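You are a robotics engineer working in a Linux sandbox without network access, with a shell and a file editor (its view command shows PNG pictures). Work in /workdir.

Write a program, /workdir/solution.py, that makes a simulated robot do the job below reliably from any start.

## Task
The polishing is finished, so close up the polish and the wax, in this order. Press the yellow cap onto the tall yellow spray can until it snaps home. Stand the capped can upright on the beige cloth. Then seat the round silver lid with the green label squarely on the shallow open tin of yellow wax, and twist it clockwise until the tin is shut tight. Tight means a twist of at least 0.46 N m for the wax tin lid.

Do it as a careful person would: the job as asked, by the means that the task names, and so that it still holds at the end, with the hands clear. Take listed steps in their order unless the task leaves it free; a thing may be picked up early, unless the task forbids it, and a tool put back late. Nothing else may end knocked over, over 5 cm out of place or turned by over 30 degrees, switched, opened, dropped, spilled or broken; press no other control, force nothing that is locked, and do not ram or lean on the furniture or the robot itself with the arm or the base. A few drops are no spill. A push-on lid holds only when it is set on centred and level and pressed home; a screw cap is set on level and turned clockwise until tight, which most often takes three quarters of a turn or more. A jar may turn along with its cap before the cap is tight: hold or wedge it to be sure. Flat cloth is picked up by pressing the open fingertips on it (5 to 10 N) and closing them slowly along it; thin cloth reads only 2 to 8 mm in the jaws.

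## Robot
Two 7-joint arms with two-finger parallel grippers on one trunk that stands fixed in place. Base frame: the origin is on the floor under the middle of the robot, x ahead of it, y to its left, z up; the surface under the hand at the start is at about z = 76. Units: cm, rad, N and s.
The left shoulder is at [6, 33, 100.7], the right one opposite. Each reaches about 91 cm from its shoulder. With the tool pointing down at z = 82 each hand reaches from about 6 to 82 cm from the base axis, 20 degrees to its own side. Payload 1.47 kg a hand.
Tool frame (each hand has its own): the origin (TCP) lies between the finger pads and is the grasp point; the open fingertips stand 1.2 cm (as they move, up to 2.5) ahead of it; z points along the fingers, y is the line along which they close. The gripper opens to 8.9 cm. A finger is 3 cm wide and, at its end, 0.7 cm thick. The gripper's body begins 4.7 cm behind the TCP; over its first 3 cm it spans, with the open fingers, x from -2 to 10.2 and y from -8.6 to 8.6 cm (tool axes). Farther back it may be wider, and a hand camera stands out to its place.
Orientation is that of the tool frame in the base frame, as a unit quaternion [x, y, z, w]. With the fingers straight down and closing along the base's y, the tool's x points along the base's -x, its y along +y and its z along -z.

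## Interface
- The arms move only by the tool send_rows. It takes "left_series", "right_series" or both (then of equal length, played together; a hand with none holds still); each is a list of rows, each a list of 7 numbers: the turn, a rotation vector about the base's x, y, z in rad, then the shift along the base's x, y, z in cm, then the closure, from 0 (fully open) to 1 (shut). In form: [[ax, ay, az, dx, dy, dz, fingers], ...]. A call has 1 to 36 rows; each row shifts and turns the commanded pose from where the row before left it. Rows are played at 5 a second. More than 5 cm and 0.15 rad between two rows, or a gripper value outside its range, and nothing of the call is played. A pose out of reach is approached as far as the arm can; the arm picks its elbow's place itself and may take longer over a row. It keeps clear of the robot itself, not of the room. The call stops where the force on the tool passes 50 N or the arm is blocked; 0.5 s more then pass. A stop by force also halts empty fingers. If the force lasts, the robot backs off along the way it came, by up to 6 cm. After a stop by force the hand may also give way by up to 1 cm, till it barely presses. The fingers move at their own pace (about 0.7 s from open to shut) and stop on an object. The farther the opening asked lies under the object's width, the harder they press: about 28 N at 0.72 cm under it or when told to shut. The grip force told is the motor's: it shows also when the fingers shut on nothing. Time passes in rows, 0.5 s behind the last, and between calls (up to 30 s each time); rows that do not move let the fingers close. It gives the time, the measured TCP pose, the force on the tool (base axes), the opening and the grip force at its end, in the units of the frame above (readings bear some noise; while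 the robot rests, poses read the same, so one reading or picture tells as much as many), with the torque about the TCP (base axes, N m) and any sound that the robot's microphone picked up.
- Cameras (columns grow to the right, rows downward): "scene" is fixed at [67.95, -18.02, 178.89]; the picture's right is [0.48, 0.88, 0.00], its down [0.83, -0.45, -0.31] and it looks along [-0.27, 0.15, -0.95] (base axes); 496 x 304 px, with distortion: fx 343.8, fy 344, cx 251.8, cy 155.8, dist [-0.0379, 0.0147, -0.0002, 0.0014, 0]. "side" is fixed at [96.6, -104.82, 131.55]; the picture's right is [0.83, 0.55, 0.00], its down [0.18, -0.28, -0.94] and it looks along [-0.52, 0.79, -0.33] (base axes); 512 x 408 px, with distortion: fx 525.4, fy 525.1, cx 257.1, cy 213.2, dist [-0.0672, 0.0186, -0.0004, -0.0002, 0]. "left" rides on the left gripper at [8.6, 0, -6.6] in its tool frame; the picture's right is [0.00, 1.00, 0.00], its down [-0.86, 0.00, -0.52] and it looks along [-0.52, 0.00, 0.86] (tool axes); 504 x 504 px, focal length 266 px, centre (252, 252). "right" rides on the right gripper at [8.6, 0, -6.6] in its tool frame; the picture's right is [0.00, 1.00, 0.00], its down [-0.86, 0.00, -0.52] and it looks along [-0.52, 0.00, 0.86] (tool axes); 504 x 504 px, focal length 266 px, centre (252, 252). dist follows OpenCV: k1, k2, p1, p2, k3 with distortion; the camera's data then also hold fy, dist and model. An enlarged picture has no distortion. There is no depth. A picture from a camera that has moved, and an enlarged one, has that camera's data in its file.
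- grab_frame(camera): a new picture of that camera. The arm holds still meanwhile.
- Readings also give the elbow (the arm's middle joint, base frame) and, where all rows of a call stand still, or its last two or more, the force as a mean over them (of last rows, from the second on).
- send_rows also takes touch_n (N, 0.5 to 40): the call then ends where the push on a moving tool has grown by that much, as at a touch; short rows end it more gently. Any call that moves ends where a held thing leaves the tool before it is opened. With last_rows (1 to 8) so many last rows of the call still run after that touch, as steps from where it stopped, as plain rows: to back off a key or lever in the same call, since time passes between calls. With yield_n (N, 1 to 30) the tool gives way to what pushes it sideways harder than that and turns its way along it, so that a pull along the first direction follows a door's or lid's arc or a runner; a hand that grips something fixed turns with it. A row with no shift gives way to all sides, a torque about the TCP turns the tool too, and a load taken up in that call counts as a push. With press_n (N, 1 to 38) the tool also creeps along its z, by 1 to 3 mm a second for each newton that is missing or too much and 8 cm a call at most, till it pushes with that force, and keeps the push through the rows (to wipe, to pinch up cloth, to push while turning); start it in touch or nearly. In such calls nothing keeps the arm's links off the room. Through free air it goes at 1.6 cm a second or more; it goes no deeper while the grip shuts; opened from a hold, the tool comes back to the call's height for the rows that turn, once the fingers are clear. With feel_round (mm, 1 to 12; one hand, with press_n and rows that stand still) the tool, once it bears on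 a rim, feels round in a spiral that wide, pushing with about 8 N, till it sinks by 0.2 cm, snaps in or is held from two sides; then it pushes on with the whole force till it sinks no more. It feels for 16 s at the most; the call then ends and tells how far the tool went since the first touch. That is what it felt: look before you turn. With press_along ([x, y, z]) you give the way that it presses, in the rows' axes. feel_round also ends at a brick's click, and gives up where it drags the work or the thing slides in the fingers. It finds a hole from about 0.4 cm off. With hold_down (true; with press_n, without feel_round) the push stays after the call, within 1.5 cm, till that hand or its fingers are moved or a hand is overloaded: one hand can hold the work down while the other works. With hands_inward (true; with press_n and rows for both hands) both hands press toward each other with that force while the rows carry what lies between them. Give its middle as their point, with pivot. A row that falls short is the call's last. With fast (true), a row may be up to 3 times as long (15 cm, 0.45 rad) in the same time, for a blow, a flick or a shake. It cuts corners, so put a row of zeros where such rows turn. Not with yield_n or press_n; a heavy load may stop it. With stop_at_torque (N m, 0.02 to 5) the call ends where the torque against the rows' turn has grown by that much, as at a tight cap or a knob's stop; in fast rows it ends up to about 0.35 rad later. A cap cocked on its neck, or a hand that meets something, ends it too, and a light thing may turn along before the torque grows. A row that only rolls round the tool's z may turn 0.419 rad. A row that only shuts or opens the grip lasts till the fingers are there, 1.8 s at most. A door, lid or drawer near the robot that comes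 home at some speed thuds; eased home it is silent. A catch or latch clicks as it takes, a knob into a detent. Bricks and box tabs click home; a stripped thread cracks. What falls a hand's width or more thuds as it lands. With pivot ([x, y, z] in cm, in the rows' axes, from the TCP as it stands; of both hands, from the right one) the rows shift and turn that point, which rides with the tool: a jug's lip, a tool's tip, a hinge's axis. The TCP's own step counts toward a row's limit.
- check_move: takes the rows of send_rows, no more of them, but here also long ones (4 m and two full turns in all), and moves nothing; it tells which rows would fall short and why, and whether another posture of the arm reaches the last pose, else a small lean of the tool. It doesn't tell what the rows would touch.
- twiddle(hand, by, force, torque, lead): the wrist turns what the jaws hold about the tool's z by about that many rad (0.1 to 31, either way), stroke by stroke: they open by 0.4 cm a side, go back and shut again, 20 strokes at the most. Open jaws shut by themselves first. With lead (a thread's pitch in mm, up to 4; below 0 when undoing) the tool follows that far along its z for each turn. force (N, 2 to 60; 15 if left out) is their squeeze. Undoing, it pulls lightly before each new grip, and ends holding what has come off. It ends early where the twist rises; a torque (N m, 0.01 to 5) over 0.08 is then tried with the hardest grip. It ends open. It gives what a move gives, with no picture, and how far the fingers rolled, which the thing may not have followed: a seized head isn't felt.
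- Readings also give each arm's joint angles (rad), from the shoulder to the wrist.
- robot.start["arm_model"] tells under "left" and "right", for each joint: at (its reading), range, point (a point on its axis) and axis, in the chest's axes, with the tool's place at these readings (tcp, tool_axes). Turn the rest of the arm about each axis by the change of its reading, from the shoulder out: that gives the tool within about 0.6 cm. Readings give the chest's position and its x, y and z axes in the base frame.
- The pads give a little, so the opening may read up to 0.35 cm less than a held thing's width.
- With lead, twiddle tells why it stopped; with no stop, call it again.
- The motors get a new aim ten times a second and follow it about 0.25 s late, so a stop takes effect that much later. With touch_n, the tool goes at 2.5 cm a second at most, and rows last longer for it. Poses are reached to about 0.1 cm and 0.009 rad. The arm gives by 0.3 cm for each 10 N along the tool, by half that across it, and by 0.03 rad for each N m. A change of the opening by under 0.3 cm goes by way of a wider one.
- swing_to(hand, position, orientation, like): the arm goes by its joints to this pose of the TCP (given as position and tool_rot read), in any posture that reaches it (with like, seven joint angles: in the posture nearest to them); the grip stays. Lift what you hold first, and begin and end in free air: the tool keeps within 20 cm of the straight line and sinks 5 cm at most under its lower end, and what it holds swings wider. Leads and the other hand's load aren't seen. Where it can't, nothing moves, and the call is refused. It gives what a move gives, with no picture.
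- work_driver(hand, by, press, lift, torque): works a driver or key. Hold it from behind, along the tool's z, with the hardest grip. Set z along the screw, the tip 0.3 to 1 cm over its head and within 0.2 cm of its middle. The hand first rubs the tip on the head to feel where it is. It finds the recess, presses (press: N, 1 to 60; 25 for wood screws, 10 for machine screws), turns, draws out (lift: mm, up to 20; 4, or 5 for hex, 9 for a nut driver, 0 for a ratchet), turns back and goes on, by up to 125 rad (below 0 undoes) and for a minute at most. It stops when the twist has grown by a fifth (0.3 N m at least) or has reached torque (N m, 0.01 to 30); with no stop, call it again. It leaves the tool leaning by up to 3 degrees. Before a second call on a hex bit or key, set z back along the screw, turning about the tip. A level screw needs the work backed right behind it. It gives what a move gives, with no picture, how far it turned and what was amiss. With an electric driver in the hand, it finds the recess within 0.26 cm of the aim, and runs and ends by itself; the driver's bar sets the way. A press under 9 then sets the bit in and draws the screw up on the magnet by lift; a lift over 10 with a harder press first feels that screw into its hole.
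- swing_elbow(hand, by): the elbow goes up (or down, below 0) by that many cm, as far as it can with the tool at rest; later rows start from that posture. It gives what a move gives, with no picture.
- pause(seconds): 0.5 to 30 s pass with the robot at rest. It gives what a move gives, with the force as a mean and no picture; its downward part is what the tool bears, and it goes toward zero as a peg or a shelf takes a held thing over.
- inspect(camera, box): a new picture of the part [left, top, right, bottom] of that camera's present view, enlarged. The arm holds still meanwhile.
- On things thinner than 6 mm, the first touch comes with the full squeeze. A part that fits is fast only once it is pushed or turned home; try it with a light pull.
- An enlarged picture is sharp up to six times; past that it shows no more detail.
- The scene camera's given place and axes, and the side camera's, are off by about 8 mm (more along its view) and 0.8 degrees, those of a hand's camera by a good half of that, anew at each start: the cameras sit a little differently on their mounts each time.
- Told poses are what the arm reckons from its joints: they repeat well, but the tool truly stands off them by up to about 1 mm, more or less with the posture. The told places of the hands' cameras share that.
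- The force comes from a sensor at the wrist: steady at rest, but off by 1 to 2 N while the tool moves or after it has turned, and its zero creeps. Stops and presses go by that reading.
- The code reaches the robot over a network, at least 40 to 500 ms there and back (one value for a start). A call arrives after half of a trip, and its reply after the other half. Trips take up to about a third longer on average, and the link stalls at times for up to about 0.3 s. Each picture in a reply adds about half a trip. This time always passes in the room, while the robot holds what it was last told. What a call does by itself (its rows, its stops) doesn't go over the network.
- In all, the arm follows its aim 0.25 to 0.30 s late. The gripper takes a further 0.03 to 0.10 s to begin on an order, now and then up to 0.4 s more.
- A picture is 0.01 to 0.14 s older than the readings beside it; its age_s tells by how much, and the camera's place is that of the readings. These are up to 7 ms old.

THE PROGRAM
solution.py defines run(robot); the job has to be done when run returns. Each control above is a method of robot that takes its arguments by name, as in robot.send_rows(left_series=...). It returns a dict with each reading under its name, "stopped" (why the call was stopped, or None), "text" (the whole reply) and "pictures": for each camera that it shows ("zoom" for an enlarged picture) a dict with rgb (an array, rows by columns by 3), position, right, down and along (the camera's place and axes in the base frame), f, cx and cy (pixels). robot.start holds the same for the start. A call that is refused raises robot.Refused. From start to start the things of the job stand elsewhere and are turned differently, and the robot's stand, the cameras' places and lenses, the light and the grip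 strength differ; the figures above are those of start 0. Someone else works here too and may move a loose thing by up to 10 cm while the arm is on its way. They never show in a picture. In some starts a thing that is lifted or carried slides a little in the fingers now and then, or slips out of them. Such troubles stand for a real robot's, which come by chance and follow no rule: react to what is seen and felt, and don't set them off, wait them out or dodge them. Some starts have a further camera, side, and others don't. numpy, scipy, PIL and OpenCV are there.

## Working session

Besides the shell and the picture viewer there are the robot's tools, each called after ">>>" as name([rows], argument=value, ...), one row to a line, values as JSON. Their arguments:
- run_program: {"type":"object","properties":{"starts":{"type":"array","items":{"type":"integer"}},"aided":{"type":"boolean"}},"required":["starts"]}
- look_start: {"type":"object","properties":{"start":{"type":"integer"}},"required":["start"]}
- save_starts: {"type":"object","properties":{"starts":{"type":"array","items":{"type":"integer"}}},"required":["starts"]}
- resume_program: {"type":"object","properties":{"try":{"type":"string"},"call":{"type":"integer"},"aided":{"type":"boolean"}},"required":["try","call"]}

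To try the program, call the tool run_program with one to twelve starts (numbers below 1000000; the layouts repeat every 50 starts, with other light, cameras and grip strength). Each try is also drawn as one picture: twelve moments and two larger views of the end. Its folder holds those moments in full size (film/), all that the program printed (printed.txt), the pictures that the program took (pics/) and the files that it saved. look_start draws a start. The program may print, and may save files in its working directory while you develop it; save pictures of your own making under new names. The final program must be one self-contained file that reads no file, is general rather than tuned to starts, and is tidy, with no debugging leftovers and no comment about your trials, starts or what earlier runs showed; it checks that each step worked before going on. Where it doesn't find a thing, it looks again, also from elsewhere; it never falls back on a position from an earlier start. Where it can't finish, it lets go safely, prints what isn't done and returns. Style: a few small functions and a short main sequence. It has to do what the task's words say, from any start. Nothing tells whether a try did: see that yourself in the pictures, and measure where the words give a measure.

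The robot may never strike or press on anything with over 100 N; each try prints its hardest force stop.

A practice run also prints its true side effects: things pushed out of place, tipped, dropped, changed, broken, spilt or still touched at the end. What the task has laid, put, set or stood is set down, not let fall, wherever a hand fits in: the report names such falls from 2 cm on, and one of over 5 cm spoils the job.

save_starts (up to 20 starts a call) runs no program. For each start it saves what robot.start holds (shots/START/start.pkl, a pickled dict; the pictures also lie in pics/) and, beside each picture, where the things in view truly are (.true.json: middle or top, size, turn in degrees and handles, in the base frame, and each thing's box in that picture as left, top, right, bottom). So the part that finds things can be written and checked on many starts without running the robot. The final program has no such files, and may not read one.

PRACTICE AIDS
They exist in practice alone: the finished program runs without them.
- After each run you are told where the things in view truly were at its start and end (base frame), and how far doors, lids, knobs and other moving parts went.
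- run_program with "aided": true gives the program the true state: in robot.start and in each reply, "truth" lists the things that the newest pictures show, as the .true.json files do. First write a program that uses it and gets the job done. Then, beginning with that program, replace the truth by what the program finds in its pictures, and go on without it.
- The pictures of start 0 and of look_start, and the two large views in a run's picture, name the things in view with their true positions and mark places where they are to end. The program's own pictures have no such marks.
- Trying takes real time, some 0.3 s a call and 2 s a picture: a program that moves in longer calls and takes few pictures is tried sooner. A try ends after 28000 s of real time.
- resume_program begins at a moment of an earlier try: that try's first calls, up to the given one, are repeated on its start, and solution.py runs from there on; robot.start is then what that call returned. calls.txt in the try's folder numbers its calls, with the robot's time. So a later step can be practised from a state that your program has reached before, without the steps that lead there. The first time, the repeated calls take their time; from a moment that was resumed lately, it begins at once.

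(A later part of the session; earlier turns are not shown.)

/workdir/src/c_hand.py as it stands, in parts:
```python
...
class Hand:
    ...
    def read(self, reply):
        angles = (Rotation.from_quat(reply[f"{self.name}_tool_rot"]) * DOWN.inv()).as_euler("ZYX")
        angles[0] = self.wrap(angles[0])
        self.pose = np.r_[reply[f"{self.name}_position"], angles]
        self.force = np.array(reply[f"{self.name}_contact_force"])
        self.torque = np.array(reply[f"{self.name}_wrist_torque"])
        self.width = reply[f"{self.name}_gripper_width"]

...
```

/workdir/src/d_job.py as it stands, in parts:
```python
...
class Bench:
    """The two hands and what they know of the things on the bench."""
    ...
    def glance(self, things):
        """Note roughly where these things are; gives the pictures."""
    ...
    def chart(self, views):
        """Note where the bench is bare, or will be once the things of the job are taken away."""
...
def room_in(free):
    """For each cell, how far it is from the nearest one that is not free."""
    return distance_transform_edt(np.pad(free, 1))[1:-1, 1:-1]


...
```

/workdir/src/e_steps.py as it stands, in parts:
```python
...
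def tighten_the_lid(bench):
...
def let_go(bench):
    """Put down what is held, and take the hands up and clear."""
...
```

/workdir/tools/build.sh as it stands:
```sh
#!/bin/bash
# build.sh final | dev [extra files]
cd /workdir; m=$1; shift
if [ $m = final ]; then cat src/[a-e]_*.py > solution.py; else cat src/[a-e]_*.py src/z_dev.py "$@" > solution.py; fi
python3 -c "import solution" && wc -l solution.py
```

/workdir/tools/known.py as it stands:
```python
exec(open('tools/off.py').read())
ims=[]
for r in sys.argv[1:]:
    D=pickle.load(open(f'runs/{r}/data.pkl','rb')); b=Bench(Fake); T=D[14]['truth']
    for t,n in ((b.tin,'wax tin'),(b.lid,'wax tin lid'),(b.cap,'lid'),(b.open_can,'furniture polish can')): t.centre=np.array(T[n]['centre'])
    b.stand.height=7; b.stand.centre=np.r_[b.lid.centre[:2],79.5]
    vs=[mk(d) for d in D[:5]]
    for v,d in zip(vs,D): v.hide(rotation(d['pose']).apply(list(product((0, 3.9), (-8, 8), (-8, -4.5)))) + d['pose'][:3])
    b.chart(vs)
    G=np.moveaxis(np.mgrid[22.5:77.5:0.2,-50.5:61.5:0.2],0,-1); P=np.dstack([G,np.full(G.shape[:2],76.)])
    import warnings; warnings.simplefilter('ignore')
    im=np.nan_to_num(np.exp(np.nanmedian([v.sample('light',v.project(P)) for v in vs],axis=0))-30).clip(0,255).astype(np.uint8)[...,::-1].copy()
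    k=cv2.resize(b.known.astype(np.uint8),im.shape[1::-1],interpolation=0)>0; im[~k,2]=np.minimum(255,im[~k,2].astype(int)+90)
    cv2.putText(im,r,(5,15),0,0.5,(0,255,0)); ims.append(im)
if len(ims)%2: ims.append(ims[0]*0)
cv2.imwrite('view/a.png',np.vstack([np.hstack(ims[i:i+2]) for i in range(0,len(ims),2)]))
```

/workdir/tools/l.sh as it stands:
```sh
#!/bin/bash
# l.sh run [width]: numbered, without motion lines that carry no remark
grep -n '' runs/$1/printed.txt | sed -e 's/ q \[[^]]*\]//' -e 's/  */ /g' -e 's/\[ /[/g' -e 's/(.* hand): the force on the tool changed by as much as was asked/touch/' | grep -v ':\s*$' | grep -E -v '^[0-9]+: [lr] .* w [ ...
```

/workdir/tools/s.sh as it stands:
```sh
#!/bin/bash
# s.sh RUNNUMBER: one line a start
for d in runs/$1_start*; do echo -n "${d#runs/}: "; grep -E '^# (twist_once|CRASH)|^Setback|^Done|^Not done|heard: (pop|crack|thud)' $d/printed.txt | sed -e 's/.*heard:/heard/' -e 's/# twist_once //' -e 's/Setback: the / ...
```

```bash
cd /workdir && cat > exp/res.py <<'E'
def experiment(robot):
    bench = Bench(robot); bench.sounds.append('snap'); bench.capped_can.centre = np.array([68.2, -28, 86.9])
    bench.stand.height = 7; bench.stand.centre = np.array([50, 8, 79.5]); bench.tin.centre = np.array([45.84, -9.46, 77.1])
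    bench.chart(bench.glance([bench.lid]))
    for _ in range(3):
        try: tighten_the_lid(bench); print('Done'); break
        except Setback as e: print('Setback:', e); let_go(bench)
    let_go(bench)
E
bash tools/build.sh dev exp/res.py; bash tools/l.sh 030_start67 165 | sed -n '3,18p';  bash tools/l.sh 032_start54 165 | sed -n '5,12p'
```

```text
1133 solution.py
20:# survey yellow cap [36.33 10.6 78.6 ] tilt 0.0 ERR [1.23 -0.4 0. ] true tilt 0; none mount [0.22 -0.66 -0.9 0.01 -0.01 -0.01]
27:# examine p19 True [0.54, 0.6] spray can [62.85 -14.09 78.85] tilt 90.0 [0.99 -0.13 0. ] ERR [-0.35 0.01 -0.05] true tilt 90
33:# spot p20 True [0.54, 0.46] spray can [63.34 -14.23 78.85] tilt 90.0 [0.99 -0.14 0. ] ERR [0.14 -0.13 -0.05] true tilt 90
37:# free_spot [44. -22.]
42:# check_grasp p21 0.54 [-0.02 0.08 0.95] spray can [44.04 -22.05 89.17] tilt 0.3 ERR [0.04 0.05 0.17] true tilt 0
44: r 673.2 [44.03 -22.15 86. -1.56 1.24 0.01] f [-0.5 0. -0.2] t [0.07 0.02 0.02] w 5.63 27.2 touch_n=5 stopped in row 14 touch
52:# examine p26 True [0.72, 0.74] spray can [44. -22.18 85.75] tilt 0.0 ERR [-0. -0.08 0.05] true tilt 0
59:# examine p31 True [0.82, 0.85] yellow cap [35.04 11.02 78.6 ] tilt 0.0 ERR [-0.06 0.02 0. ] true tilt 0
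65:# spot p32 True [0.82, 0.95] yellow cap [35.05 11.05 78.6 ] tilt 0.0 ERR [-0.05 0.05 0. ] true tilt 0
71:# check_grasp p33 1.01 [0.05 0.11 -0. ] yellow cap [39.81 -4.92 98.34] tilt 0.2 ERR [0.01 -0.02 -0.06] true tilt 0
73:# check_grasp p34 0.98 [0.05 0.11 -0. ] yellow cap [44. -22.13 102.33] tilt 0.3 ERR [0. -0.03 -0.07] true tilt 0
74:# spot p34 True [0.98, 0.6] spray can [44.02 -22.19 85.75] tilt 0.0 ERR [0.02 -0.09 0.05] true tilt 0
76: r 760.7 [44.01 -22.19 95.15 -1.57 0. 0. ] f [0. -0.2 0.6] t [0.01 -0.03 0.01] w 5.59 27.1 touch_n=4 stopped in row 27 touch
79:# spot p35 True [0.98, 0.71] capped can [44.03 -22.16 86.8 ] tilt 0.0 ERR [0.03 -0.06 1.1 ] true tilt 0
82: r 772.8 [44.04 -23.43 100.19 -1.57 -0.05 -0. ] f [0. -0.1 0.9] t [0.03 -0.02 0. ] w 0.0 20.9 touch_n=3 stopped in row 10 touch
83: r 777.3 [44.31 -23.37 100.01 -1.56 -0.03 0.02] f [-3.1 -1.4 27. ] t [0.33 0.09 0.04] w 0.0 20.9 press_n=27 heard: snap
34:# examine p24 True [0.49, 0.51] yellow cap [48.02 -1.84 78.85] tilt 90.0 [0.93 -0.36 0. ] ERR [0.12 -0.04 -0.05] true tilt 90
40:# spot p25 True [0.49, 0.85] yellow cap [48.04 -1.86 78.85] tilt 90.0 [0.93 -0.36 0. ] ERR [0.14 -0.06 -0.05] true tilt 90
44:# free_spot [45. -6.]
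49:# check_grasp p26 0.98 [0.01 -0.1 0.94] yellow cap [45.04 -6.01 82. ] tilt 0.5 ERR [0.04 0.19 0.1 ] true tilt 1
51: r 278.2 [44.95 -5.93 78.68 -1.56 1.24 -0.01] f [0.4 -0.3 0.2] t [0.03 0. 0.04] w 5.65 27.2 touch_n=5 stopped in row 14 touch
59:# examine p31 True [0.88, 0.9] yellow cap [44.95 -6.24 78.6 ] tilt 0.0 ERR [0.05 -0.04 0. ] true tilt 0
65:# spot p32 True [0.88, 0.88] yellow cap [44.97 -6.24 78.6 ] tilt 0.0 ERR [0.07 -0.04 0. ] true tilt 0
71:# check_grasp p33 0.94 [0.03 0.1 -0. ] yellow cap [42.69 5.93 102.3 ] tilt 0.1 ERR [-0.01 0.03 0. ] true tilt 0
```

>>> resume_program(try="029_start63", call=162, aided=true)

```text
start 63: the program ran to its end; ended at 499 s after 124 calls; force stops 0; side effects: none; picture: runs/033_start63/film.png
truly, at the start (base frame, cm): furniture polish can middle [40.2, 15.2, 85.7], turned 145.0 degrees; polishing cloth middle [66.6, -27.0, 76.8], its own corners [[60.5, -14.0, 76.1], [68.4, -29.1, 76.1], [70.8, -39.9, 76.1], [80.4, -25.9, 76.1]], 70% lying open; wax tin middle [45.8, -9.6, 77.1], turned 175.0 degrees; wax tin lid middle [50.0, 8.0, 83.5], turned -90.0 degrees; maple test block middle [50.0, 8.0, 79.5], turned -90.0 degrees; lid middle [46.0, -20.0, 78.6], turned -90.0 degrees
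truly, at the end (base frame, cm): furniture polish can middle [68.2, -28.0, 85.9], turned 146.0 degrees; polishing cloth middle [66.5, -26.9, 76.6], its own corners [[60.7, -13.8, 76.1], [67.9, -29.2, 76.0], [70.8, -39.9, 76.1], [80.4, -25.9, 76.1]], 71% lying open; wax tin middle [46.0, -9.3, 77.1], turned 146.0 degrees; lid middle [68.1, -27.8, 95.1], turned -74.0 degrees
```

```bash
cd /workdir; bash tools/s.sh 033; bash tools/l.sh 033_start63 165 | grep -v move_fingertips | head -24
```

```text
033_start63: !tin lid slid in the fingers;2 !fingers met something on the way round the tin lid;
14:# examine p9 True [0.52, 0.62] tin lid [46.07 -9.34 76.81] tilt 5.1 ERR [0.17 0.16 -1.79] true tilt 5
20:# spot p10 True [0.52, 0.71] tin lid [46. -9.37 76.86] tilt 5.1 ERR [0.1 0.13 -1.74] true tilt 5
25:# free_spot [58. -4.]
28:# check_grasp p11 0.23 [-0.91 2.96 -0.32] tin lid [57.33 -4.91 77.78] tilt 15.4 [-0.03 -0.26 0.96] ERR [-0.57 -1.01 -3.82] true tilt 2
29:Setback: the tin lid slid in the fingers
30:# free_spot [60. -6.]
33:# check_grasp p12 0.27 [-0.75 2.89 -0.33] tin lid [59.47 -5.81 79.94] tilt 0.4 ERR [-0.43 -1.91 -3.26] true tilt 16
35: r 366.1 [59.96 -4.34 79.02 -1.57 -0.33 0. ] f [-0.8 -0.1 0.5] t [-0.03 -0.09 0.01] w 8.52 25.1 touch_n=5 stopped in row 14 touch
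48:# examine p17 True [0.49, 0.5] tin lid [59.99 -4.27 74.69] tilt 0.0 ERR [0.09 0.23 -1.81] true tilt 0
55:# examine p22 True [0.08, 0.76] wax tin [46.16 -9.14 75.33] tilt 0.7 ERR [0.16 0.16 -1.77] true tilt 0
61:# spot p23 True [0.08, 0.62] tin lid [59.95 -4.3 74.76] tilt 0.0 ERR [0.05 0.2 -1.74] true tilt 0
63: r 427.6 [60.5 -0.93 78.39 -1.59 0.01 0.03] f [0.7 -0.1 0.4] t [0.03 0.1 0.01] w 8.92 0.9 touch_n=4 stopped in row 3 touch
64:Setback: the fingers met something on the way round the tin lid
76:# examine p28 True [0.56, 0.58] tin lid [60.4 -2.6 74.71] tilt 0.0 ERR [0.2 0.2 -1.79] true tilt 0
83:# examine p33 True [0.12, 0.84] wax tin [46.12 -9.14 75.33] tilt 0.9 ERR [0.12 0.16 -1.77] true tilt 0
89:# spot p34 True [0.12, 0.81] tin lid [60.33 -2.57 74.78] tilt 0.0 ERR [0.13 0.23 -1.72] true tilt 0
92: r 484.7 [63.54 -2.67 77.55 3.14 0. -0. ] f [-0.9 -0.3 1.2] t [0. 0.02 0.01] w 8.88 0.0 touch_n=4 stopped in row 3 touch
93:Setback: the fingers met something on the way round the tin lid
```

```bash
cd /workdir && cat > /tmp/k.py <<'E'
import sys; sys.argv=['x','029_start63']
exec(open('tools/known.py').read())
np.set_printoptions(linewidth=250)
r=room_in(b.known)
print(np.arange(-50,62)[6:90:3]); 
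for i in range(8,45,2): print(23+i, np.round(r[i,6:90:3]).astype(int))
E
python3 /tmp/k.py
```

```text
[-44 -41 -38 -35 -32 -29 -26 -23 -20 -17 -14 -11  -8  -5  -2   1   4   7  10  13  16  19  22  25  28  31  34  37]
31 [0 1 0 0 0 0 0 0 0 0 0 0 0 0 1 0 0 0 0 0 0 1 0 1 0 0 0 0]
33 [1 1 0 1 1 1 0 0 0 0 0 0 0 0 1 0 1 0 1 0 0 0 0 0 0 0 0 0]
35 [2 0 2 2 2 1 0 1 1 0 0 0 1 0 1 1 0 1 1 1 1 1 2 1 1 0 1 1]
37 [2 2 4 3 4 2 2 2 2 2 2 2 2 2 2 3 2 3 3 2 3 2 3 2 2 2 3 2]
39 [0 2 2 1 3 4 4 4 4 4 4 4 4 4 4 4 4 4 4 4 5 4 4 4 4 4 4 4]
41 [0 2 1 0 3 4 6 6 6 6 6 6 6 6 6 6 6 6 6 6 7 6 6 6 6 6 6 6]
43 [0 0 0 0 1 3 6 8 8 8 8 8 8 8 8 8 8 8 8 8 9 8 8 8 8 8 8 8]
45 [ 0  0  0  1  1  3  6  9 10 10 10 10 10 10 10 10 10 10 10 10 11 10 10 10 10 10 10 10]
47 [ 0  1  1  2  2  4  7  9 12 12 12 12 12 12 12 12 12 12 12 12 13 12 12 12 12 12 12 12]
49 [ 0  0  0  0  3  6  8 10 11 11 11 12 13 14 14 14 14 14 14 14 14 14 14 14 14 14 14 14]
51 [ 0  0  0  1  3  6  9  9  9  9  9 10 11 13 13 12 12 12 12 12 12 13 15 15 15 15 14 14]
53 [ 0  0  0  2  4  7  7  7  7  7  7  8 10 12 11 10 10 10 10 10 10 12 13 13 13 13 12 12]
55 [ 0  0  1  3  5  5  5  5  5  5  5  6  9 11  9  8  8  8  8  8  9 10 12 11 11 11 10 10]
57 [ 0  1  1  4  3  3  3  3  3  3  3  5  8 10  8  6  6  6  6  6  7  8 10  9  9  9  8  8]
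59 [0 1 3 2 1 1 1 1 1 1 1 4 7 9 6 4 4 4 4 4 5 7 8 7 7 7 6 6]
61 [0 1 2 0 0 0 0 0 0 0 1 4 7 8 5 3 2 2 2 2 4 6 6 5 5 5 4 4]
63 [1 2 1 0 0 0 0 0 0 0 2 4 7 7 4 1 0 0 0 0 3 5 5 3 3 3 2 2]
65 [1 2 0 0 0 0 0 0 0 0 3 5 8 7 4 1 0 1 0 0 2 3 3 1 1 1 1 1]
67 [2 1 0 0 0 0 0 0 0 1 3 6 7 7 4 1 0 1 0 0 1 1 1 0 0 0 0 0]
```

```bash
cd /workdir && wc -l src/* && cat src/a_things.py src/b_vision.py
```

```text
  128 src/a_things.py
  183 src/b_vision.py
  212 src/c_hand.py
  319 src/d_job.py
  217 src/e_steps.py
   66 src/z_dev.py
 1125 total
"""Cap the polish, stand it on the cloth, then screw the lid tight on the wax tin.

Lengths are in cm. A tool pose is [x, y, z, yaw, pitch, roll]; with no turn the
fingers point down and the hand's camera is on the side of the robot.
"""
import re
from contextlib import suppress
from dataclasses import dataclass, field, replace
from itertools import product, takewhile

import cv2
import numpy as np
from scipy.ndimage import distance_transform_edt, gaussian_filter, gaussian_filter1d, grey_erosion
from scipy.optimize import least_squares
from scipy.spatial.transform import Rotation

BENCH = 76.0
UP = np.array([0.0, 0.0, 1.0])
DOWN = Rotation.from_quat([0, 1, 0, 0])
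SLIDE, SHIFT, TUMBLE = np.eye(6)[[0, 1, 5]], np.eye(6)[:3], np.eye(6)   # ways a thing may move


class Setback(Exception):
    """A step did not work and has to be begun again."""


def rotation(pose):
    return Rotation.from_euler("ZYX", pose[3:]) * DOWN


def pose_at(point, z, yaw, pitch=0.0, tool_point=(0, 0, 0)):
    """The pose that puts a point of the tool at height z over a point of the bench."""
    pose = np.array([point[0], point[1], z, yaw, pitch, 0.0])
    pose[:3] -= rotation(pose).apply(tool_point)
    return pose


def apart(a, b):
    """Distance as seen from above."""
    return np.linalg.norm(np.asarray(a)[..., :2] - np.asarray(b)[..., :2], axis=-1)


def resample(points, marks, new_marks):
    return np.column_stack([np.interp(new_marks, marks, column) for column in points.T])


def arc(radius, height, half_angle=np.pi, count=12):
    """Points on a circle round z, to both sides of x."""
    angles = half_angle * ((2 * np.arange(count) + 1) / count - 1)
    return np.c_[radius * np.cos(angles), radius * np.sin(angles), np.full(count, height)]


def arcs(*specs):
    return np.vstack([arc(*spec) for spec in specs])


# ---------------------------------------------------------------- the things

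@dataclass(eq=False)
class Thing:
    """A round thing: its shape and colours about its centre, and where it was last seen."""
    name: str
    radius: float
    height: float
    rings: tuple = ()      # (radius, height) of the circles that make up its outline
    patches: tuple = ()    # (colour, points, whether they show it); x faces the camera
    standing: tuple = ()   # further patches that hold only while it stands
    seam: tuple = ()       # a circle whose near half shows as an edge
    edges: str = "light"   # the picture layer in which its outline is clearest
    grip: float = 0.0      # height of the TCP over its centre when gripped standing
    perches: tuple = (0,)  # heights over the bench at which to look for it
    fallen: tuple = tuple(arc(1, 0, count=24))   # its axes after a fall
    centre: np.ndarray = None
    axis: np.ndarray = field(default_factory=UP.copy)

    @property
    def upright(self):
        return self.axis[2] > np.cos(0.15)

    @property
    def lying(self):
        return abs(self.axis[2]) < 0.7

    @property
    def motions(self):
        return SHIFT if len(self.perches) > 1 else SLIDE

    @property
    def half_height(self):
        return abs(self.axis[2]) * self.height / 2 + np.hypot(*self.axis[:2]) * self.radius

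    @property
    def top(self):
        return self.centre[2] + self.half_height

    def turned(self, axis):
        """A copy that rests on the same surface with its axis another way."""
        other = replace(self, axis=axis)
        other.centre = self.centre + (other.half_height - self.half_height) * UP
        return other


def make_things():
    label = ("label", arcs((2.85, 3, 0.9), (2.85, -1.5, 0.9), (2.85, -6, 0.9)), True)
    foot = ("yellow", arcs((4.5, -10, 1.7)), False)
    can = Thing("spray can", 2.85, 19.5, ((2.75, -9.2), (2.8, 6.6), (1.7, 8.25)),
                (label, ("yellow", arcs((2.85, 5.9, 0.9)), True), ("yellow", arcs((2, 7.8), (1, 8.5)), False)),
                (foot,), seam=(2.83, 6.5), grip=5.75)
    capped = Thing("capped can", 2.85, 21.6, ((2.72, -9.9), (2.81, 5.6), (2.77, 10.25), (2.62, 10.5)),
                   (label, ("yellow", arcs((2.8, 6, 1), (2.8, 9, 1), (1.7, 10.8)), True)),
                   (foot, ("yellow", arcs((-4, 10.8, 1.5)), False)), seam=(2.82, 5.55), grip=6.6)
    cap = Thing("yellow cap", 2.85, 5.2, ((2.81, -2.66), (2.77, 2.08), (2.62, 2.3)),
                (("yellow", arcs((2.3, -2.2), (2.3, 2.2), (1, 0)), True),
                 ("yellow", arcs((5.2, 0)), False)), grip=0.2)
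    tin = Thing("wax tin", 4.0, 2.2, ((3.852, 1.1),),
                (("wax", arcs((1.5, 1), (3.2, 1)), True), ("wax", arcs((4.8, 1)), False)),
                edges="yellowness", fallen=())
    lid = Thing("tin lid", 4.3, 1.1, ((4.17, 0.32),),
                (("green", arcs((1.2, 0.5), (1.8, 0.5)), True),
                 ("grey", arcs((3.9, 0.5)), True), ("green", arcs((5, 0.5)), False)),
                grip=0.15, perches=(0, 2, 4.5, 7), fallen=tuple(arc(0.5 ** 0.5, 0.5 ** 0.5, count=8)))
    cloth = Thing("cloth", 8.0, 0.6,
                  patches=(("beige", arcs((2, 0), (5, 0)), True),
                           ("beige", arcs((6.5, 0), (8, 0, np.pi, 24)), True),
                           ("beige", arcs((16, 0)), False)))
    return can, capped, cap, tin, lid, cloth


# ---------------------------------------------------------------- seeing

BENCH_GRID = np.mgrid[20:78:0.5, -50:62:0.5].reshape(2, -1).T
SEEN = 0.2   # the least score that counts as having seen a thing


class View:
    """A picture from a hand's camera; mount is how far that camera sits off its told place."""

    def __init__(self, picture, mount):
        self.mount = mount
        self.origin = np.array(picture["position"])
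        self.axes = np.array([picture["right"], picture["down"], picture["along"]]).T
        self.focal, self.middle = picture["f"], np.array([picture["cx"], picture["cy"]]) - 0.5
        self.layers = colour_layers(picture["rgb"].astype(np.float32))

    @property
    def eye(self):
        return self.origin + self.axes @ self.mount[:3]

    def project(self, points):
        local = (points - self.eye) @ (self.axes @ Rotation.from_rotvec(self.mount[3:]).as_matrix())
        return local[..., :2] / np.maximum(local[..., 2:], 0.5) * self.focal + self.middle

    def sample(self, layer, pixels):
        """Values at these pixels, with a last axis for channels; NaN where nothing is seen."""
        grid = pixels.reshape(len(pixels), -1, 2).astype(np.float32)
        values = cv2.remap(self.layers[layer], grid, None, cv2.INTER_LINEAR, borderValue=[np.nan] * 4)
        return values.reshape(*pixels.shape[:-1], -1)

    def hide(self, points):
        """Blank what a convex body with these corners covers."""
        hull = cv2.convexHull(self.project(points).astype(np.int32))
        for layer in self.layers.values():
            cv2.fillConvexPoly(layer, hull, [np.nan] * 4)

    def hide_thing(self, thing, margin):
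        ends = [(thing.radius + margin, end * thing.height / 2) for end in (-1, 1)]
        self.hide(surface(self, replace(thing, rings=ends)))


def colour_layers(rgb):
    r, g, b = np.moveaxis(cv2.GaussianBlur(rgb, (0, 0), 0.8), 2, 0)
    yellowness = (np.minimum(r, g) - b) / (np.maximum(r, g) + 15)
    hue = (g + 5) / (r + 5)
    soft = np.log(cv2.GaussianBlur(rgb, (0, 0), 4) + 10)
    soft -= np.median(soft[len(soft) // 4:len(soft) // 2], axis=(0, 1))
    brightness = (r + g) / np.median(r + g + 1)
    yellow = (yellowness > 0.4) & (hue > 0.68) & (hue < 1.03)
    grey = np.ptp([r, g, b], axis=0) < 0.2 * (g + 15)
    layers = {
        "light": np.log(rgb + 30),
        "yellowness": 3 * yellowness,
        "yellow": yellow,
        "grey": grey,
        "label": yellow | (brightness > 1.15),
        "wax": (yellowness > 0.1) & (yellowness < 0.55) & (hue > 0.78) & (hue < 1.1) & (brightness > 1.3),
        "green": (g - r > 0.13 * (g + 15)) & (b < 1.02 * g) & (b > 0.55 * g),
        "beige": (yellowness > -0.02) & (yellowness < 0.33) & (hue > 0.8) & (hue < 1.06) & (brightness > 2),
        "bare": (np.abs(soft[..., 0] - soft[..., 2]) < 0.11) & (np.abs(soft.mean(2)) < 0.5),
    }
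    return {name: np.ascontiguousarray(layer, np.float32) for name, layer in layers.items()}


def facing(view, centres, axis):
    """Axes (as rows) of a round thing, with x turned toward the camera."""
    y = np.cross(axis, view.eye - centres + 1e-6)
    y /= np.linalg.norm(y, axis=-1, keepdims=True)
    return np.stack([np.cross(y, axis), y, np.broadcast_to(axis, y.shape)], axis=-2)


def colour_match(view, thing, centres):
    """How well, from 0 to 1, the picture shows the thing's colours at each of these centres."""
    axes, score = facing(view, centres, thing.axis), 1.0
    ends = ("yellow", arcs((1, thing.height / 2 + 2.5)), False)
    for colour, points, shown in thing.patches + ((ends,) if thing.lying else thing.standing):
        values = view.sample(colour, view.project(points @ axes + centres[:, None]))[..., 0]
        seen = np.maximum(np.isfinite(values).sum(1), 0.4 * len(points))
        share = np.nansum(values, axis=1) / seen
        score = score * (share if shown else 1 - share)
    return score


def surface(view, thing):
    """Points on the thing's rings, in the base frame."""
    points = np.vstack([arc(radius, height, count=72) for radius, height in thing.rings])
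    return points @ facing(view, thing.centre, thing.axis) + thing.centre


def outline(view, thing):
    """Points on the thing's visible edges, and the edges' directions in the picture."""
    points = surface(view, thing)
    pixels = view.project(points)
    hull = cv2.convexHull(pixels.astype(np.float32), returnPoints=False).ravel()
    hull = np.r_[hull, hull[0]]
    run = np.r_[0, np.cumsum(np.linalg.norm(np.diff(pixels[hull], axis=0), axis=1))]
    curves = [resample(points[hull], run, np.linspace(0, run[-1], 90, endpoint=False))]
    if thing.seam:
        curves.append(arc(*thing.seam, 1.1, 40) @ facing(view, thing.centre, thing.axis) + thing.centre)
    along = np.vstack([np.gradient(view.project(curve), axis=0) for curve in curves])
    return np.vstack(curves), along / (np.linalg.norm(along, axis=1, keepdims=True) + 1e-9)


def match_edges(view, thing, reach):
    """Pair outline points with edges in the picture up to reach away.

    Gives the points, their pixels, the edges' normals (cm per pixel) and how many points were in sight.
    """
    points, along = outline(view, thing)
    across = along[:, ::-1] * [1, -1]
    scale = view.focal / np.maximum((points - view.eye) @ view.axes[:, 2:], 0.5)
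    steps = np.arange(-30, 31)
    stride = np.maximum(reach * scale, 3) / 20 * across
    lines = view.project(points)[:, None] + steps[:, None] * stride[:, None]
    strips = np.mean([view.sample(thing.edges, lines + (side * scale * along)[:, None])
                      for side in np.linspace(-0.15, 0.15, 7)], axis=0)
    change = 7.5 * gaussian_filter1d(strips, 3, axis=1, order=1, truncate=2.5)
    slope = np.linalg.norm(change, axis=2) * np.where(change[..., 0] < 0, 1, 0.5)
    in_sight = np.isfinite(slope[:, 30])
    slope, each = np.nan_to_num(slope), np.arange(len(points))
    shifts = np.mgrid[-20:21, -20:21].reshape(2, -1).T
    shifted = np.rint(shifts @ across.T).astype(int)
    expected = shifted[np.sqrt(slope)[each, shifted + 30].sum(1).argmax()]
    best = np.where(np.abs(steps - expected[:, None]) <= 9, slope, 0).argmax(1)
    good = in_sight & (slope[each, best] > 0.15) & (np.abs(steps[best] - expected) < 9)
    return points[good], lines[each, best][good], (across / scale)[good], in_sight.sum()


def fit(views, thing, motions, calibrate=False, first=1.0):
    """Move the thing along these motions (rows of shift and turn) till its outline lies on the edges.

    With calibrate the camera's mount is fitted too. Gives the share of the outline that fits.
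    """
    mount = views[0].mount
    for reach in np.geomspace(first, 0.2, 4):
        matches = [match_edges(view, thing, reach) for view in views]

        def misses(x):
            motion = x[:len(motions)] @ motions
            turn = Rotation.from_rotvec(motion[3:]).as_matrix().T
            if calibrate:
                mount[:] = x[len(motions):]
            errors = [((view.project((points - thing.centre) @ turn + thing.centre + motion[:3]) - pixels)
                       * normals).sum(1) for view, (points, pixels, normals, _) in zip(views, matches)]
            return np.concatenate([mount * np.repeat([0.03, 5], 3), motion * np.repeat([0.05, 0.3], 3), *errors])

        start = np.r_[np.zeros(len(motions)), mount if calibrate else []]
        x = least_squares(misses, start, loss="cauchy", f_scale=reach / 5, max_nfev=20).x
        errors = misses(x)[12:]
        motion = x[:len(motions)] @ motions
        thing.centre = thing.centre + motion[:3]
        thing.axis = Rotation.from_rotvec(motion[3:]).apply(thing.axis)
    in_sight = max(sum(match[3] for match in matches), 30 * len(views))
    pixel = np.linalg.norm(np.vstack([match[2] for match in matches]), axis=1)
    return np.exp(-(errors / np.hypot(0.06 + 0.004 * thing.height, 0.7 * pixel)) ** 2).sum() / in_sight


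def rate(views, thing, motions, colour_weight=1.0, **options):
    """Fit a copy of the thing; gives its score by edges and colours, and the copy."""
    guess = replace(thing)
    edges = fit(views, guess, motions, **options) if thing.rings else 1.0
    colours = np.mean([colour_match(view, guess, guess.centre[None]) for view in views])
    return edges * colours ** colour_weight, guess


def best(rated):
    return max(rated, key=lambda pair: pair[0], default=(0.0, None))


def sightings(view, thing, axes=(UP,)):
    """Rated guesses at where the thing rests with its axis along one of these."""
    found = []
    for guess, perch in product([replace(thing, axis=axis) for axis in axes], thing.perches):
        centres = np.c_[BENCH_GRID, np.full(len(BENCH_GRID), BENCH + perch + guess.half_height)]
        scores = colour_match(view, guess, centres)
        for _ in range(3):
            if scores.max() > 0.1:
                guess.centre = centres[scores.argmax()]
                scores[apart(centres, guess.centre) < thing.radius] = 0
                found.append(rate([view], guess, thing.motions))
    return found
```

```bash
cd /workdir && cat src/c_hand.py src/z_dev.py
```

```text
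# ---------------------------------------------------------------- moving

CAMERA = np.array([8.6, 0.0, -6.6])   # in the tool frame
CAMERA_AXES = np.array([[0, 1, 0], [-0.86, 0, -0.52], [-0.52, 0, 0.86]])
ARM_LENGTH, WRIST_BEHIND, WRIST_ASIDE = 64.0, 24.7, 7.6
OPEN = 8.9
GAP = 1.8                             # kept between what moves and what stands
CLEAR_Z = 102.5                       # the fingers pass over the standing can
SWING_Z = 106.5                       # they still do where a swing sinks


def finger_points(width, side):
    """Points on one finger at this opening, in the tool frame."""
    tip = 2.5 - 1.3 * (width / OPEN) ** 2
    section = ((0, tip), (0.9, tip), (1.1, -1.5), (1.8, -2.7), (2.6, -3.9), (4.2, -4.7), (0, -4.7))
    return np.array([(x, side * (width / 2 + y), z) for x in (-1.5, 0, 1.5) for y, z in section])


def hand_points(width):
    """Points on the fingers, the gripper's body, the camera and the wrist, in the tool frame."""
    body = product((-3, 3), np.linspace(-1, 1, 7) * (width / 2 + 4.2), (-5.5, -9))
    camera = product((5, 7.5, 10.2), (-2.5, 0, 2.5), (-6.3, -11))
    wrist = arcs(*[(4.5, z) for z in range(-28, -9, 4)])
    return np.vstack([finger_points(width, 1), finger_points(width, -1), *body, *camera, wrist])


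def clearance(poses, width, things):
    """The least gap between the hand at any of these poses and the things."""
    shape = hand_points(width)
    points = np.vstack([rotation(pose).apply(shape) + pose[:3] for pose in poses])
    return min((np.maximum(apart(points, thing.centre) - thing.radius, points[:, 2] - thing.top).min()
                for thing in things), default=np.inf)


def lift_to_clear(pose, width, things):
    """How much higher the hand has to be to pass over the things."""
    points = rotation(pose).apply(hand_points(width)) + pose[:3]
    return max(np.max(thing.top + GAP - points[:, 2], initial=0, where=apart(points, thing.centre) < thing.radius + GAP)
               for thing in things)


class Hand:
    """One arm with its gripper, its camera and what it holds."""

    def __init__(self, robot, name, sounds):
        self.robot, self.name, self.sounds = robot, name, sounds
        self.side = 1 if name == "left" else -1
        self.shoulder = np.array([6.0, 33.0 * self.side, 100.7])
        self.home = pose_at((33, 8 + 42 * self.side), 110, 0.7 * self.side)
        self.closure, self.held, self.grasp = 0.0, None, None
        self.mount, self.calibrated, self.camera_offsets = np.zeros(6), False, []
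        self.read(robot.start)
        self.aim = self.pose.copy()

    def read(self, reply):
        angles = (Rotation.from_quat(reply[f"{self.name}_tool_rot"]) * DOWN.inv()).as_euler("ZYX")
        angles[0] = self.wrap(angles[0])
        self.pose = np.r_[reply[f"{self.name}_position"], angles]
        self.force = np.array(reply[f"{self.name}_contact_force"])
        self.torque = np.array(reply[f"{self.name}_wrist_torque"])
        self.width = reply[f"{self.name}_gripper_width"]

    def listen(self, reply):
        heard = re.findall(r"\b(snap|pop)", "".join(re.findall("heard:.*", reply["text"])))
        self.sounds += heard
        if heard[-1:] == ["pop"]:
            raise Setback("the cap came off the can")
        return reply

    def wrap(self, yaw):
        """The same yaw within the turn that this wrist can make."""
        return self.side * ((self.side * yaw + 0.5) % (2 * np.pi) - 0.5)

    def within_reach(self, pose):
        """The pose, drawn in toward the shoulder if the wrist would lie too far out."""
        inward = self.shoulder - pose[:3]
        x, y, z = rotation(pose).inv().apply(inward)
        excess = max(0.0, np.hypot(np.hypot(x, y) - WRIST_ASIDE, z + WRIST_BEHIND) - ARM_LENGTH)
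        return np.r_[pose[:2] + 1.2 * excess * inward[:2] / np.hypot(*inward[:2]), pose[2:]]

    def series(self, poses):
        rows = [[*(rotation(b) * rotation(a).inv()).as_rotvec(), *(b - a)[:3], self.closure]
                for a, b in zip([self.aim, *poses], poses)]
        return {f"{self.name}_series": np.array(rows).tolist()}

    def arrived(self, reply, goal):
        """Take in the reply to a move, and keep track of what is held."""
        self.read(reply)
        short = np.abs(self.pose - goal) > np.repeat([0.12, 0.012], 3)
        self.aim = np.array(self.pose if reply["stopped"] or short.any() else goal)
        thing = self.held
        if thing:
            offset, thing.axis = rotation(self.pose).apply(self.grasp)
            thing.centre = self.pose[:3] + offset
            if "left the tool" in (reply["stopped"] or "") or self.width < 2 * thing.radius - 0.9:
                self.held = None
        self.listen(reply)
        if thing and not self.held:
            raise Setback(f"the {thing.name} slipped out of the fingers")

    def send(self, poses, **options):
        """Play these poses; tells whether an awaited touch ended the move."""
        reply = self.robot.send_rows(**self.series(poses), **options)
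        self.arrived(reply, poses[-1])
        if reply["stopped"] and not options:
            raise Setback(f"the {self.name} arm was stopped: {reply['stopped']}")
        if "out of reach" in reply["text"] and np.abs(self.pose - poses[-1]).max() > 0.5:
            raise Setback(f"the {self.name} arm fell short")
        return bool(reply["stopped"])

    def move(self, goal, step=4.0, turn=0.14, **options):
        change = goal - self.aim
        count = int(max(np.linalg.norm(change[:3]) / step, np.abs(change[3:]).sum() / turn)) + 1
        path = np.linspace(self.aim, goal, count + 1)[1:]
        return any(self.send(path[first:first + 36], **options) for first in range(0, count, 36))

    def to_height(self, z, step=2.0, **options):
        return self.move(np.r_[self.aim[:2], z, self.aim[3:]], step, **options)

    def lower(self, z, touch_n):
        """Go down slowly; tells whether something was touched on the way."""
        return self.to_height(z, 0.3, touch_n=touch_n)

    def high_over(self, pose):
        return self.within_reach(np.r_[pose[:2], max(pose[2], SWING_Z), pose[3:]])

    def rise(self):
        if self.aim[2] < SWING_Z - 0.3:
            self.move(self.high_over(self.aim), 2.5)

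    def swing(self, goal):
        """Go by the joints into the posture that has the elbow on top, or else straight."""
        x, y, _ = goal[:3] - self.shoulder
        bearing = -self.side * np.arctan2(y, x)
        like = np.array([bearing + 0.15, 0, -0.15, 1.8, 0, 1.5, bearing + self.side * goal[3] - np.pi])
        try:
            self.arrived(self.robot.swing_to(hand=self.name, position=goal[:3].tolist(), like=like.tolist(),
                                             orientation=rotation(goal).as_quat().tolist()), goal)
        except self.robot.Refused:
            self.move(goal)

    def travel(self, goal):
        """Go to a pose, over the top of everything unless it is close by."""
        if apart(goal, self.aim) > 2 or np.abs(goal - self.aim)[3:].max() > 0.2:
            self.rise()
            self.swing(self.high_over(goal))
        if np.abs(goal - self.aim).max() > 0.3 and self.move(goal, 0.5, touch_n=8):
            raise Setback(f"the {self.name} hand met something on its way")

    def jaws(self, closure):
        self.closure, self.held = closure, None
        self.send([self.aim])

    def hold(self, thing):
        """Note how the thing sits between the fingers."""
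        self.grasp = rotation(self.pose).inv().apply([thing.centre - self.pose[:3], thing.axis]) * [1, 0, 1]
        self.grasp[1] /= np.linalg.norm(self.grasp[1])
        self.held = thing

    def view_of(self, reply, camera):
        """The picture without the gripper's body, and with the camera placed by the tool's told pose."""
        view = View(self.listen(reply)["pictures"][camera], self.mount)
        self.camera_offsets.append(view.origin - self.pose[:3] - rotation(self.pose).apply(CAMERA))
        view.origin = view.origin - np.mean(self.camera_offsets, axis=0)
        view.hide(rotation(self.pose).apply(list(product((0, 3.9), (-8, 8), (-8, -4.5)))) + self.pose[:3])
        return view

    def blank_fingers(self, view):
        for side in (-1, 1):
            view.hide(rotation(self.pose).apply(finger_points(self.width, side)) + self.pose[:3])
        return view

    def look(self):
        """A picture without the fingers and what they hold."""
        view = self.view_of(self.robot.grab_frame(camera=self.name), self.name)
        if self.held:
            self.check_grasp(view)
            view.hide_thing(self.held, 0.15)
        return self.blank_fingers(view)

    def look_closely(self, thing):
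        """An enlarged picture of where the thing is expected."""
        size = np.hypot(thing.radius, thing.height / 2) if thing.lying else thing.radius
        around = arcs((size + 2, thing.half_height + 1), (size + 2, -thing.half_height)) + thing.centre
        local = (rotation(self.pose).inv().apply(around - self.pose[:3]) - CAMERA) @ CAMERA_AXES.T
        pixels = np.clip(252 + 266 * local[:, :2] / local[:, 2:], 20, 484)
        box = [int(edge) for edge in (*pixels.min(0) - 8, *pixels.max(0) + 8)]
        return self.blank_fingers(self.view_of(self.robot.inspect(camera=self.name, box=box), "zoom"))

    def check_grasp(self, view):
        """See whether the held thing has slid or swung between the pads."""
        thing, tcp = self.held, self.pose[:3]
        x, y, z = rotation(self.pose).as_matrix().T
        if abs(thing.axis @ x) * thing.height > 13:   # a can held across reaches out of the picture
            return
        guesses = [replace(thing)]
        for angle, depth in product(np.linspace(-0.6, 0.6, 9), np.arange(min(thing.height + 1, 4))):
            offset, axis = Rotation.from_rotvec(angle * y).apply([thing.centre - tcp, thing.axis])
            centres = tcp + offset + depth * z + np.outer(np.linspace(-2.5, 2.5, 21), x)
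            weights = colour_match(view, replace(thing, axis=axis), centres) ** 4 + 1e-9
            guesses.append(replace(thing, axis=axis, centre=np.average(centres, 0, weights)))
        (score, unmoved), *moved = [rate([view], guess, np.vstack([SHIFT, [0, 0, 0, *y]]), 0.5, first=0.7)
                                    for guess in guesses]
        _, guess = best([(1.2 * score + 0.05, unmoved), *moved])
        slid, swung = np.linalg.norm(guess.centre - thing.centre), guess.axis @ thing.axis < np.cos(0.09)
        if swung or slid > 0.35 + 0.03 * thing.height:
            thing.centre, thing.axis = guess.centre, guess.axis
            self.hold(thing)
        if swung or slid > 1.0:
            raise Setback(f"the {thing.name} slid in the fingers")




# ======================= development harness
import pickle, traceback, functools
np.set_printoptions(suppress=True, precision=2, linewidth=200)
NAMES = {'spray can': 'furniture polish can', 'capped can': 'furniture polish can', 'yellow cap': 'lid', 'wax tin': 'wax tin', 'tin lid': 'wax tin lid', 'cloth': 'polishing cloth'}
TRUTH, DATA = {}, []
class Spy:
    def __init__(s, robot): s.r, s.start, s.Refused, s.t = robot, robot.start, robot.Refused, 0
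    def __getattr__(s, name):
        def call(**kw):
            rep = getattr(s.r, name)(**kw)
            TRUTH.update({o['name']: o for o in rep.get('truth') or []})
            if name in ('send_rows', 'swing_to', 'pause', 'swing_elbow'):
                extra = [l[:170].split('; the commanded')[0] for l in rep['text'].split('\n') if not l.startswith(('left_', 'right_', 'chest', 'time_s', 'left joints', 'right joints', 'stops so far'))]
                for n in ('right', 'left'):
                    if n + '_series' in kw or kw.get('hand') == n:
                        a = (Rotation.from_quat(rep[n + '_tool_rot']) * DOWN.inv()).as_euler('ZYX')
                        print('  ', n[0], rep['time_s'], np.r_[rep[n + '_position'], a], 'f', np.array(rep[n + '_contact_force']), 't', np.array(rep[n + '_wrist_torque']), 'w', rep[n + '_gripper_width'], rep[n + '_grasp_force'],
                              *[f'{k}={v}' for k, v in kw.items() if k.endswith(('_n', 'round'))], 'q', np.array(rep[n + '_joint angles']), *extra)
            return rep
        return call
def describe(t):
    if t is None or t.centre is None: return 'none'
    o = TRUTH.get(NAMES.get(t.name)); s = f"{t.name} {t.centre} tilt {np.degrees(np.arccos(np.clip(t.axis[2], -1, 1))):.1f}"
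    if t.axis[2] < 0.99: s += f' {t.axis}'
    return s + (f" ERR {t.centre - o['centre']} true tilt {o.get('tilt')}" if o else '')
def traced(owner, name, show):
    f = owner[name] if isinstance(owner, dict) else getattr(owner, name)
    @functools.wraps(f)
    def g(*a, **k):
        try: r = f(*a, **k)
        except Setback:
            if name == 'check_grasp': print('#', name, show(None, *a))
            raise
        print('#', name, show(r, *a)); return r
    if isinstance(owner, dict): owner[name] = g
    else: setattr(owner, name, g)
LAST = [0]
_best = best
def best(rated):
    r = _best(rated); LAST[0] = round(float(r[0]), 2); return r
_rate = rate
def rate(*a, **k):
    r = _rate(*a, **k); LAST[1:] = [round(float(r[0]), 2)]; return r
_view_of = Hand.view_of
def view_of(self, reply, camera):
    v = _view_of(self, reply, camera); picture = reply['pictures'][camera]
    if 'heard' in reply['text']: print('# PICTURE', re.findall('heard:.*', reply['text']))
    DATA.append(dict(tag=traceback.extract_stack()[-3].name, hand=self.name, pic=dict(picture, position=v.origin), pose=self.pose.copy(), width=self.width, mount=self.mount, truth=dict(TRUTH), held=self.held and (self.held.name, self.held.centre, self.held.axis)))
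    return v
Hand.view_of = view_of
traced(Bench, 'examine', lambda r, b, t, g, *a: f'p{len(DATA) - 1} {r} {LAST} {describe(t if r else g)}')
traced(Bench, 'spot', lambda r, b, v, t: f'p{len(DATA) - 1} {r} {LAST} {describe(t)}')
traced(Bench, 'free_spot', lambda r, *a: r)
traced(Hand, 'check_grasp', lambda r, h, v: f'p{len(DATA) - 1} {LAST[0]} {h.grasp.ravel()[[0, 2, 3]]} {describe(h.held)}')
traced(globals(), 'move_fingertips', lambda r, *a: f"{r:.2f} " + (f"tin {TRUTH['wax tin']['yaw']} lid {TRUTH['wax tin lid']['yaw']}" if TRUTH else ''))
traced(globals(), 'twist_once', lambda r, *a: f'{r:.2f}')
traced(globals(), 'find_cloth', lambda r, b: f'p{len(DATA) - 1} {LAST} {describe(b.cloth)}')
traced(globals(), 'survey', lambda r, b: f'{describe(b.cap)}; {describe(b.open_can)} mount {b.right.mount}')
_run = run
def run(robot):
    try: (globals().get('experiment') or _run)(Spy(robot))
    except Exception: print('# CRASH', traceback.format_exc())
    pickle.dump(DATA, open('data.pkl', 'wb'))
    print(' ' * 3000)
```

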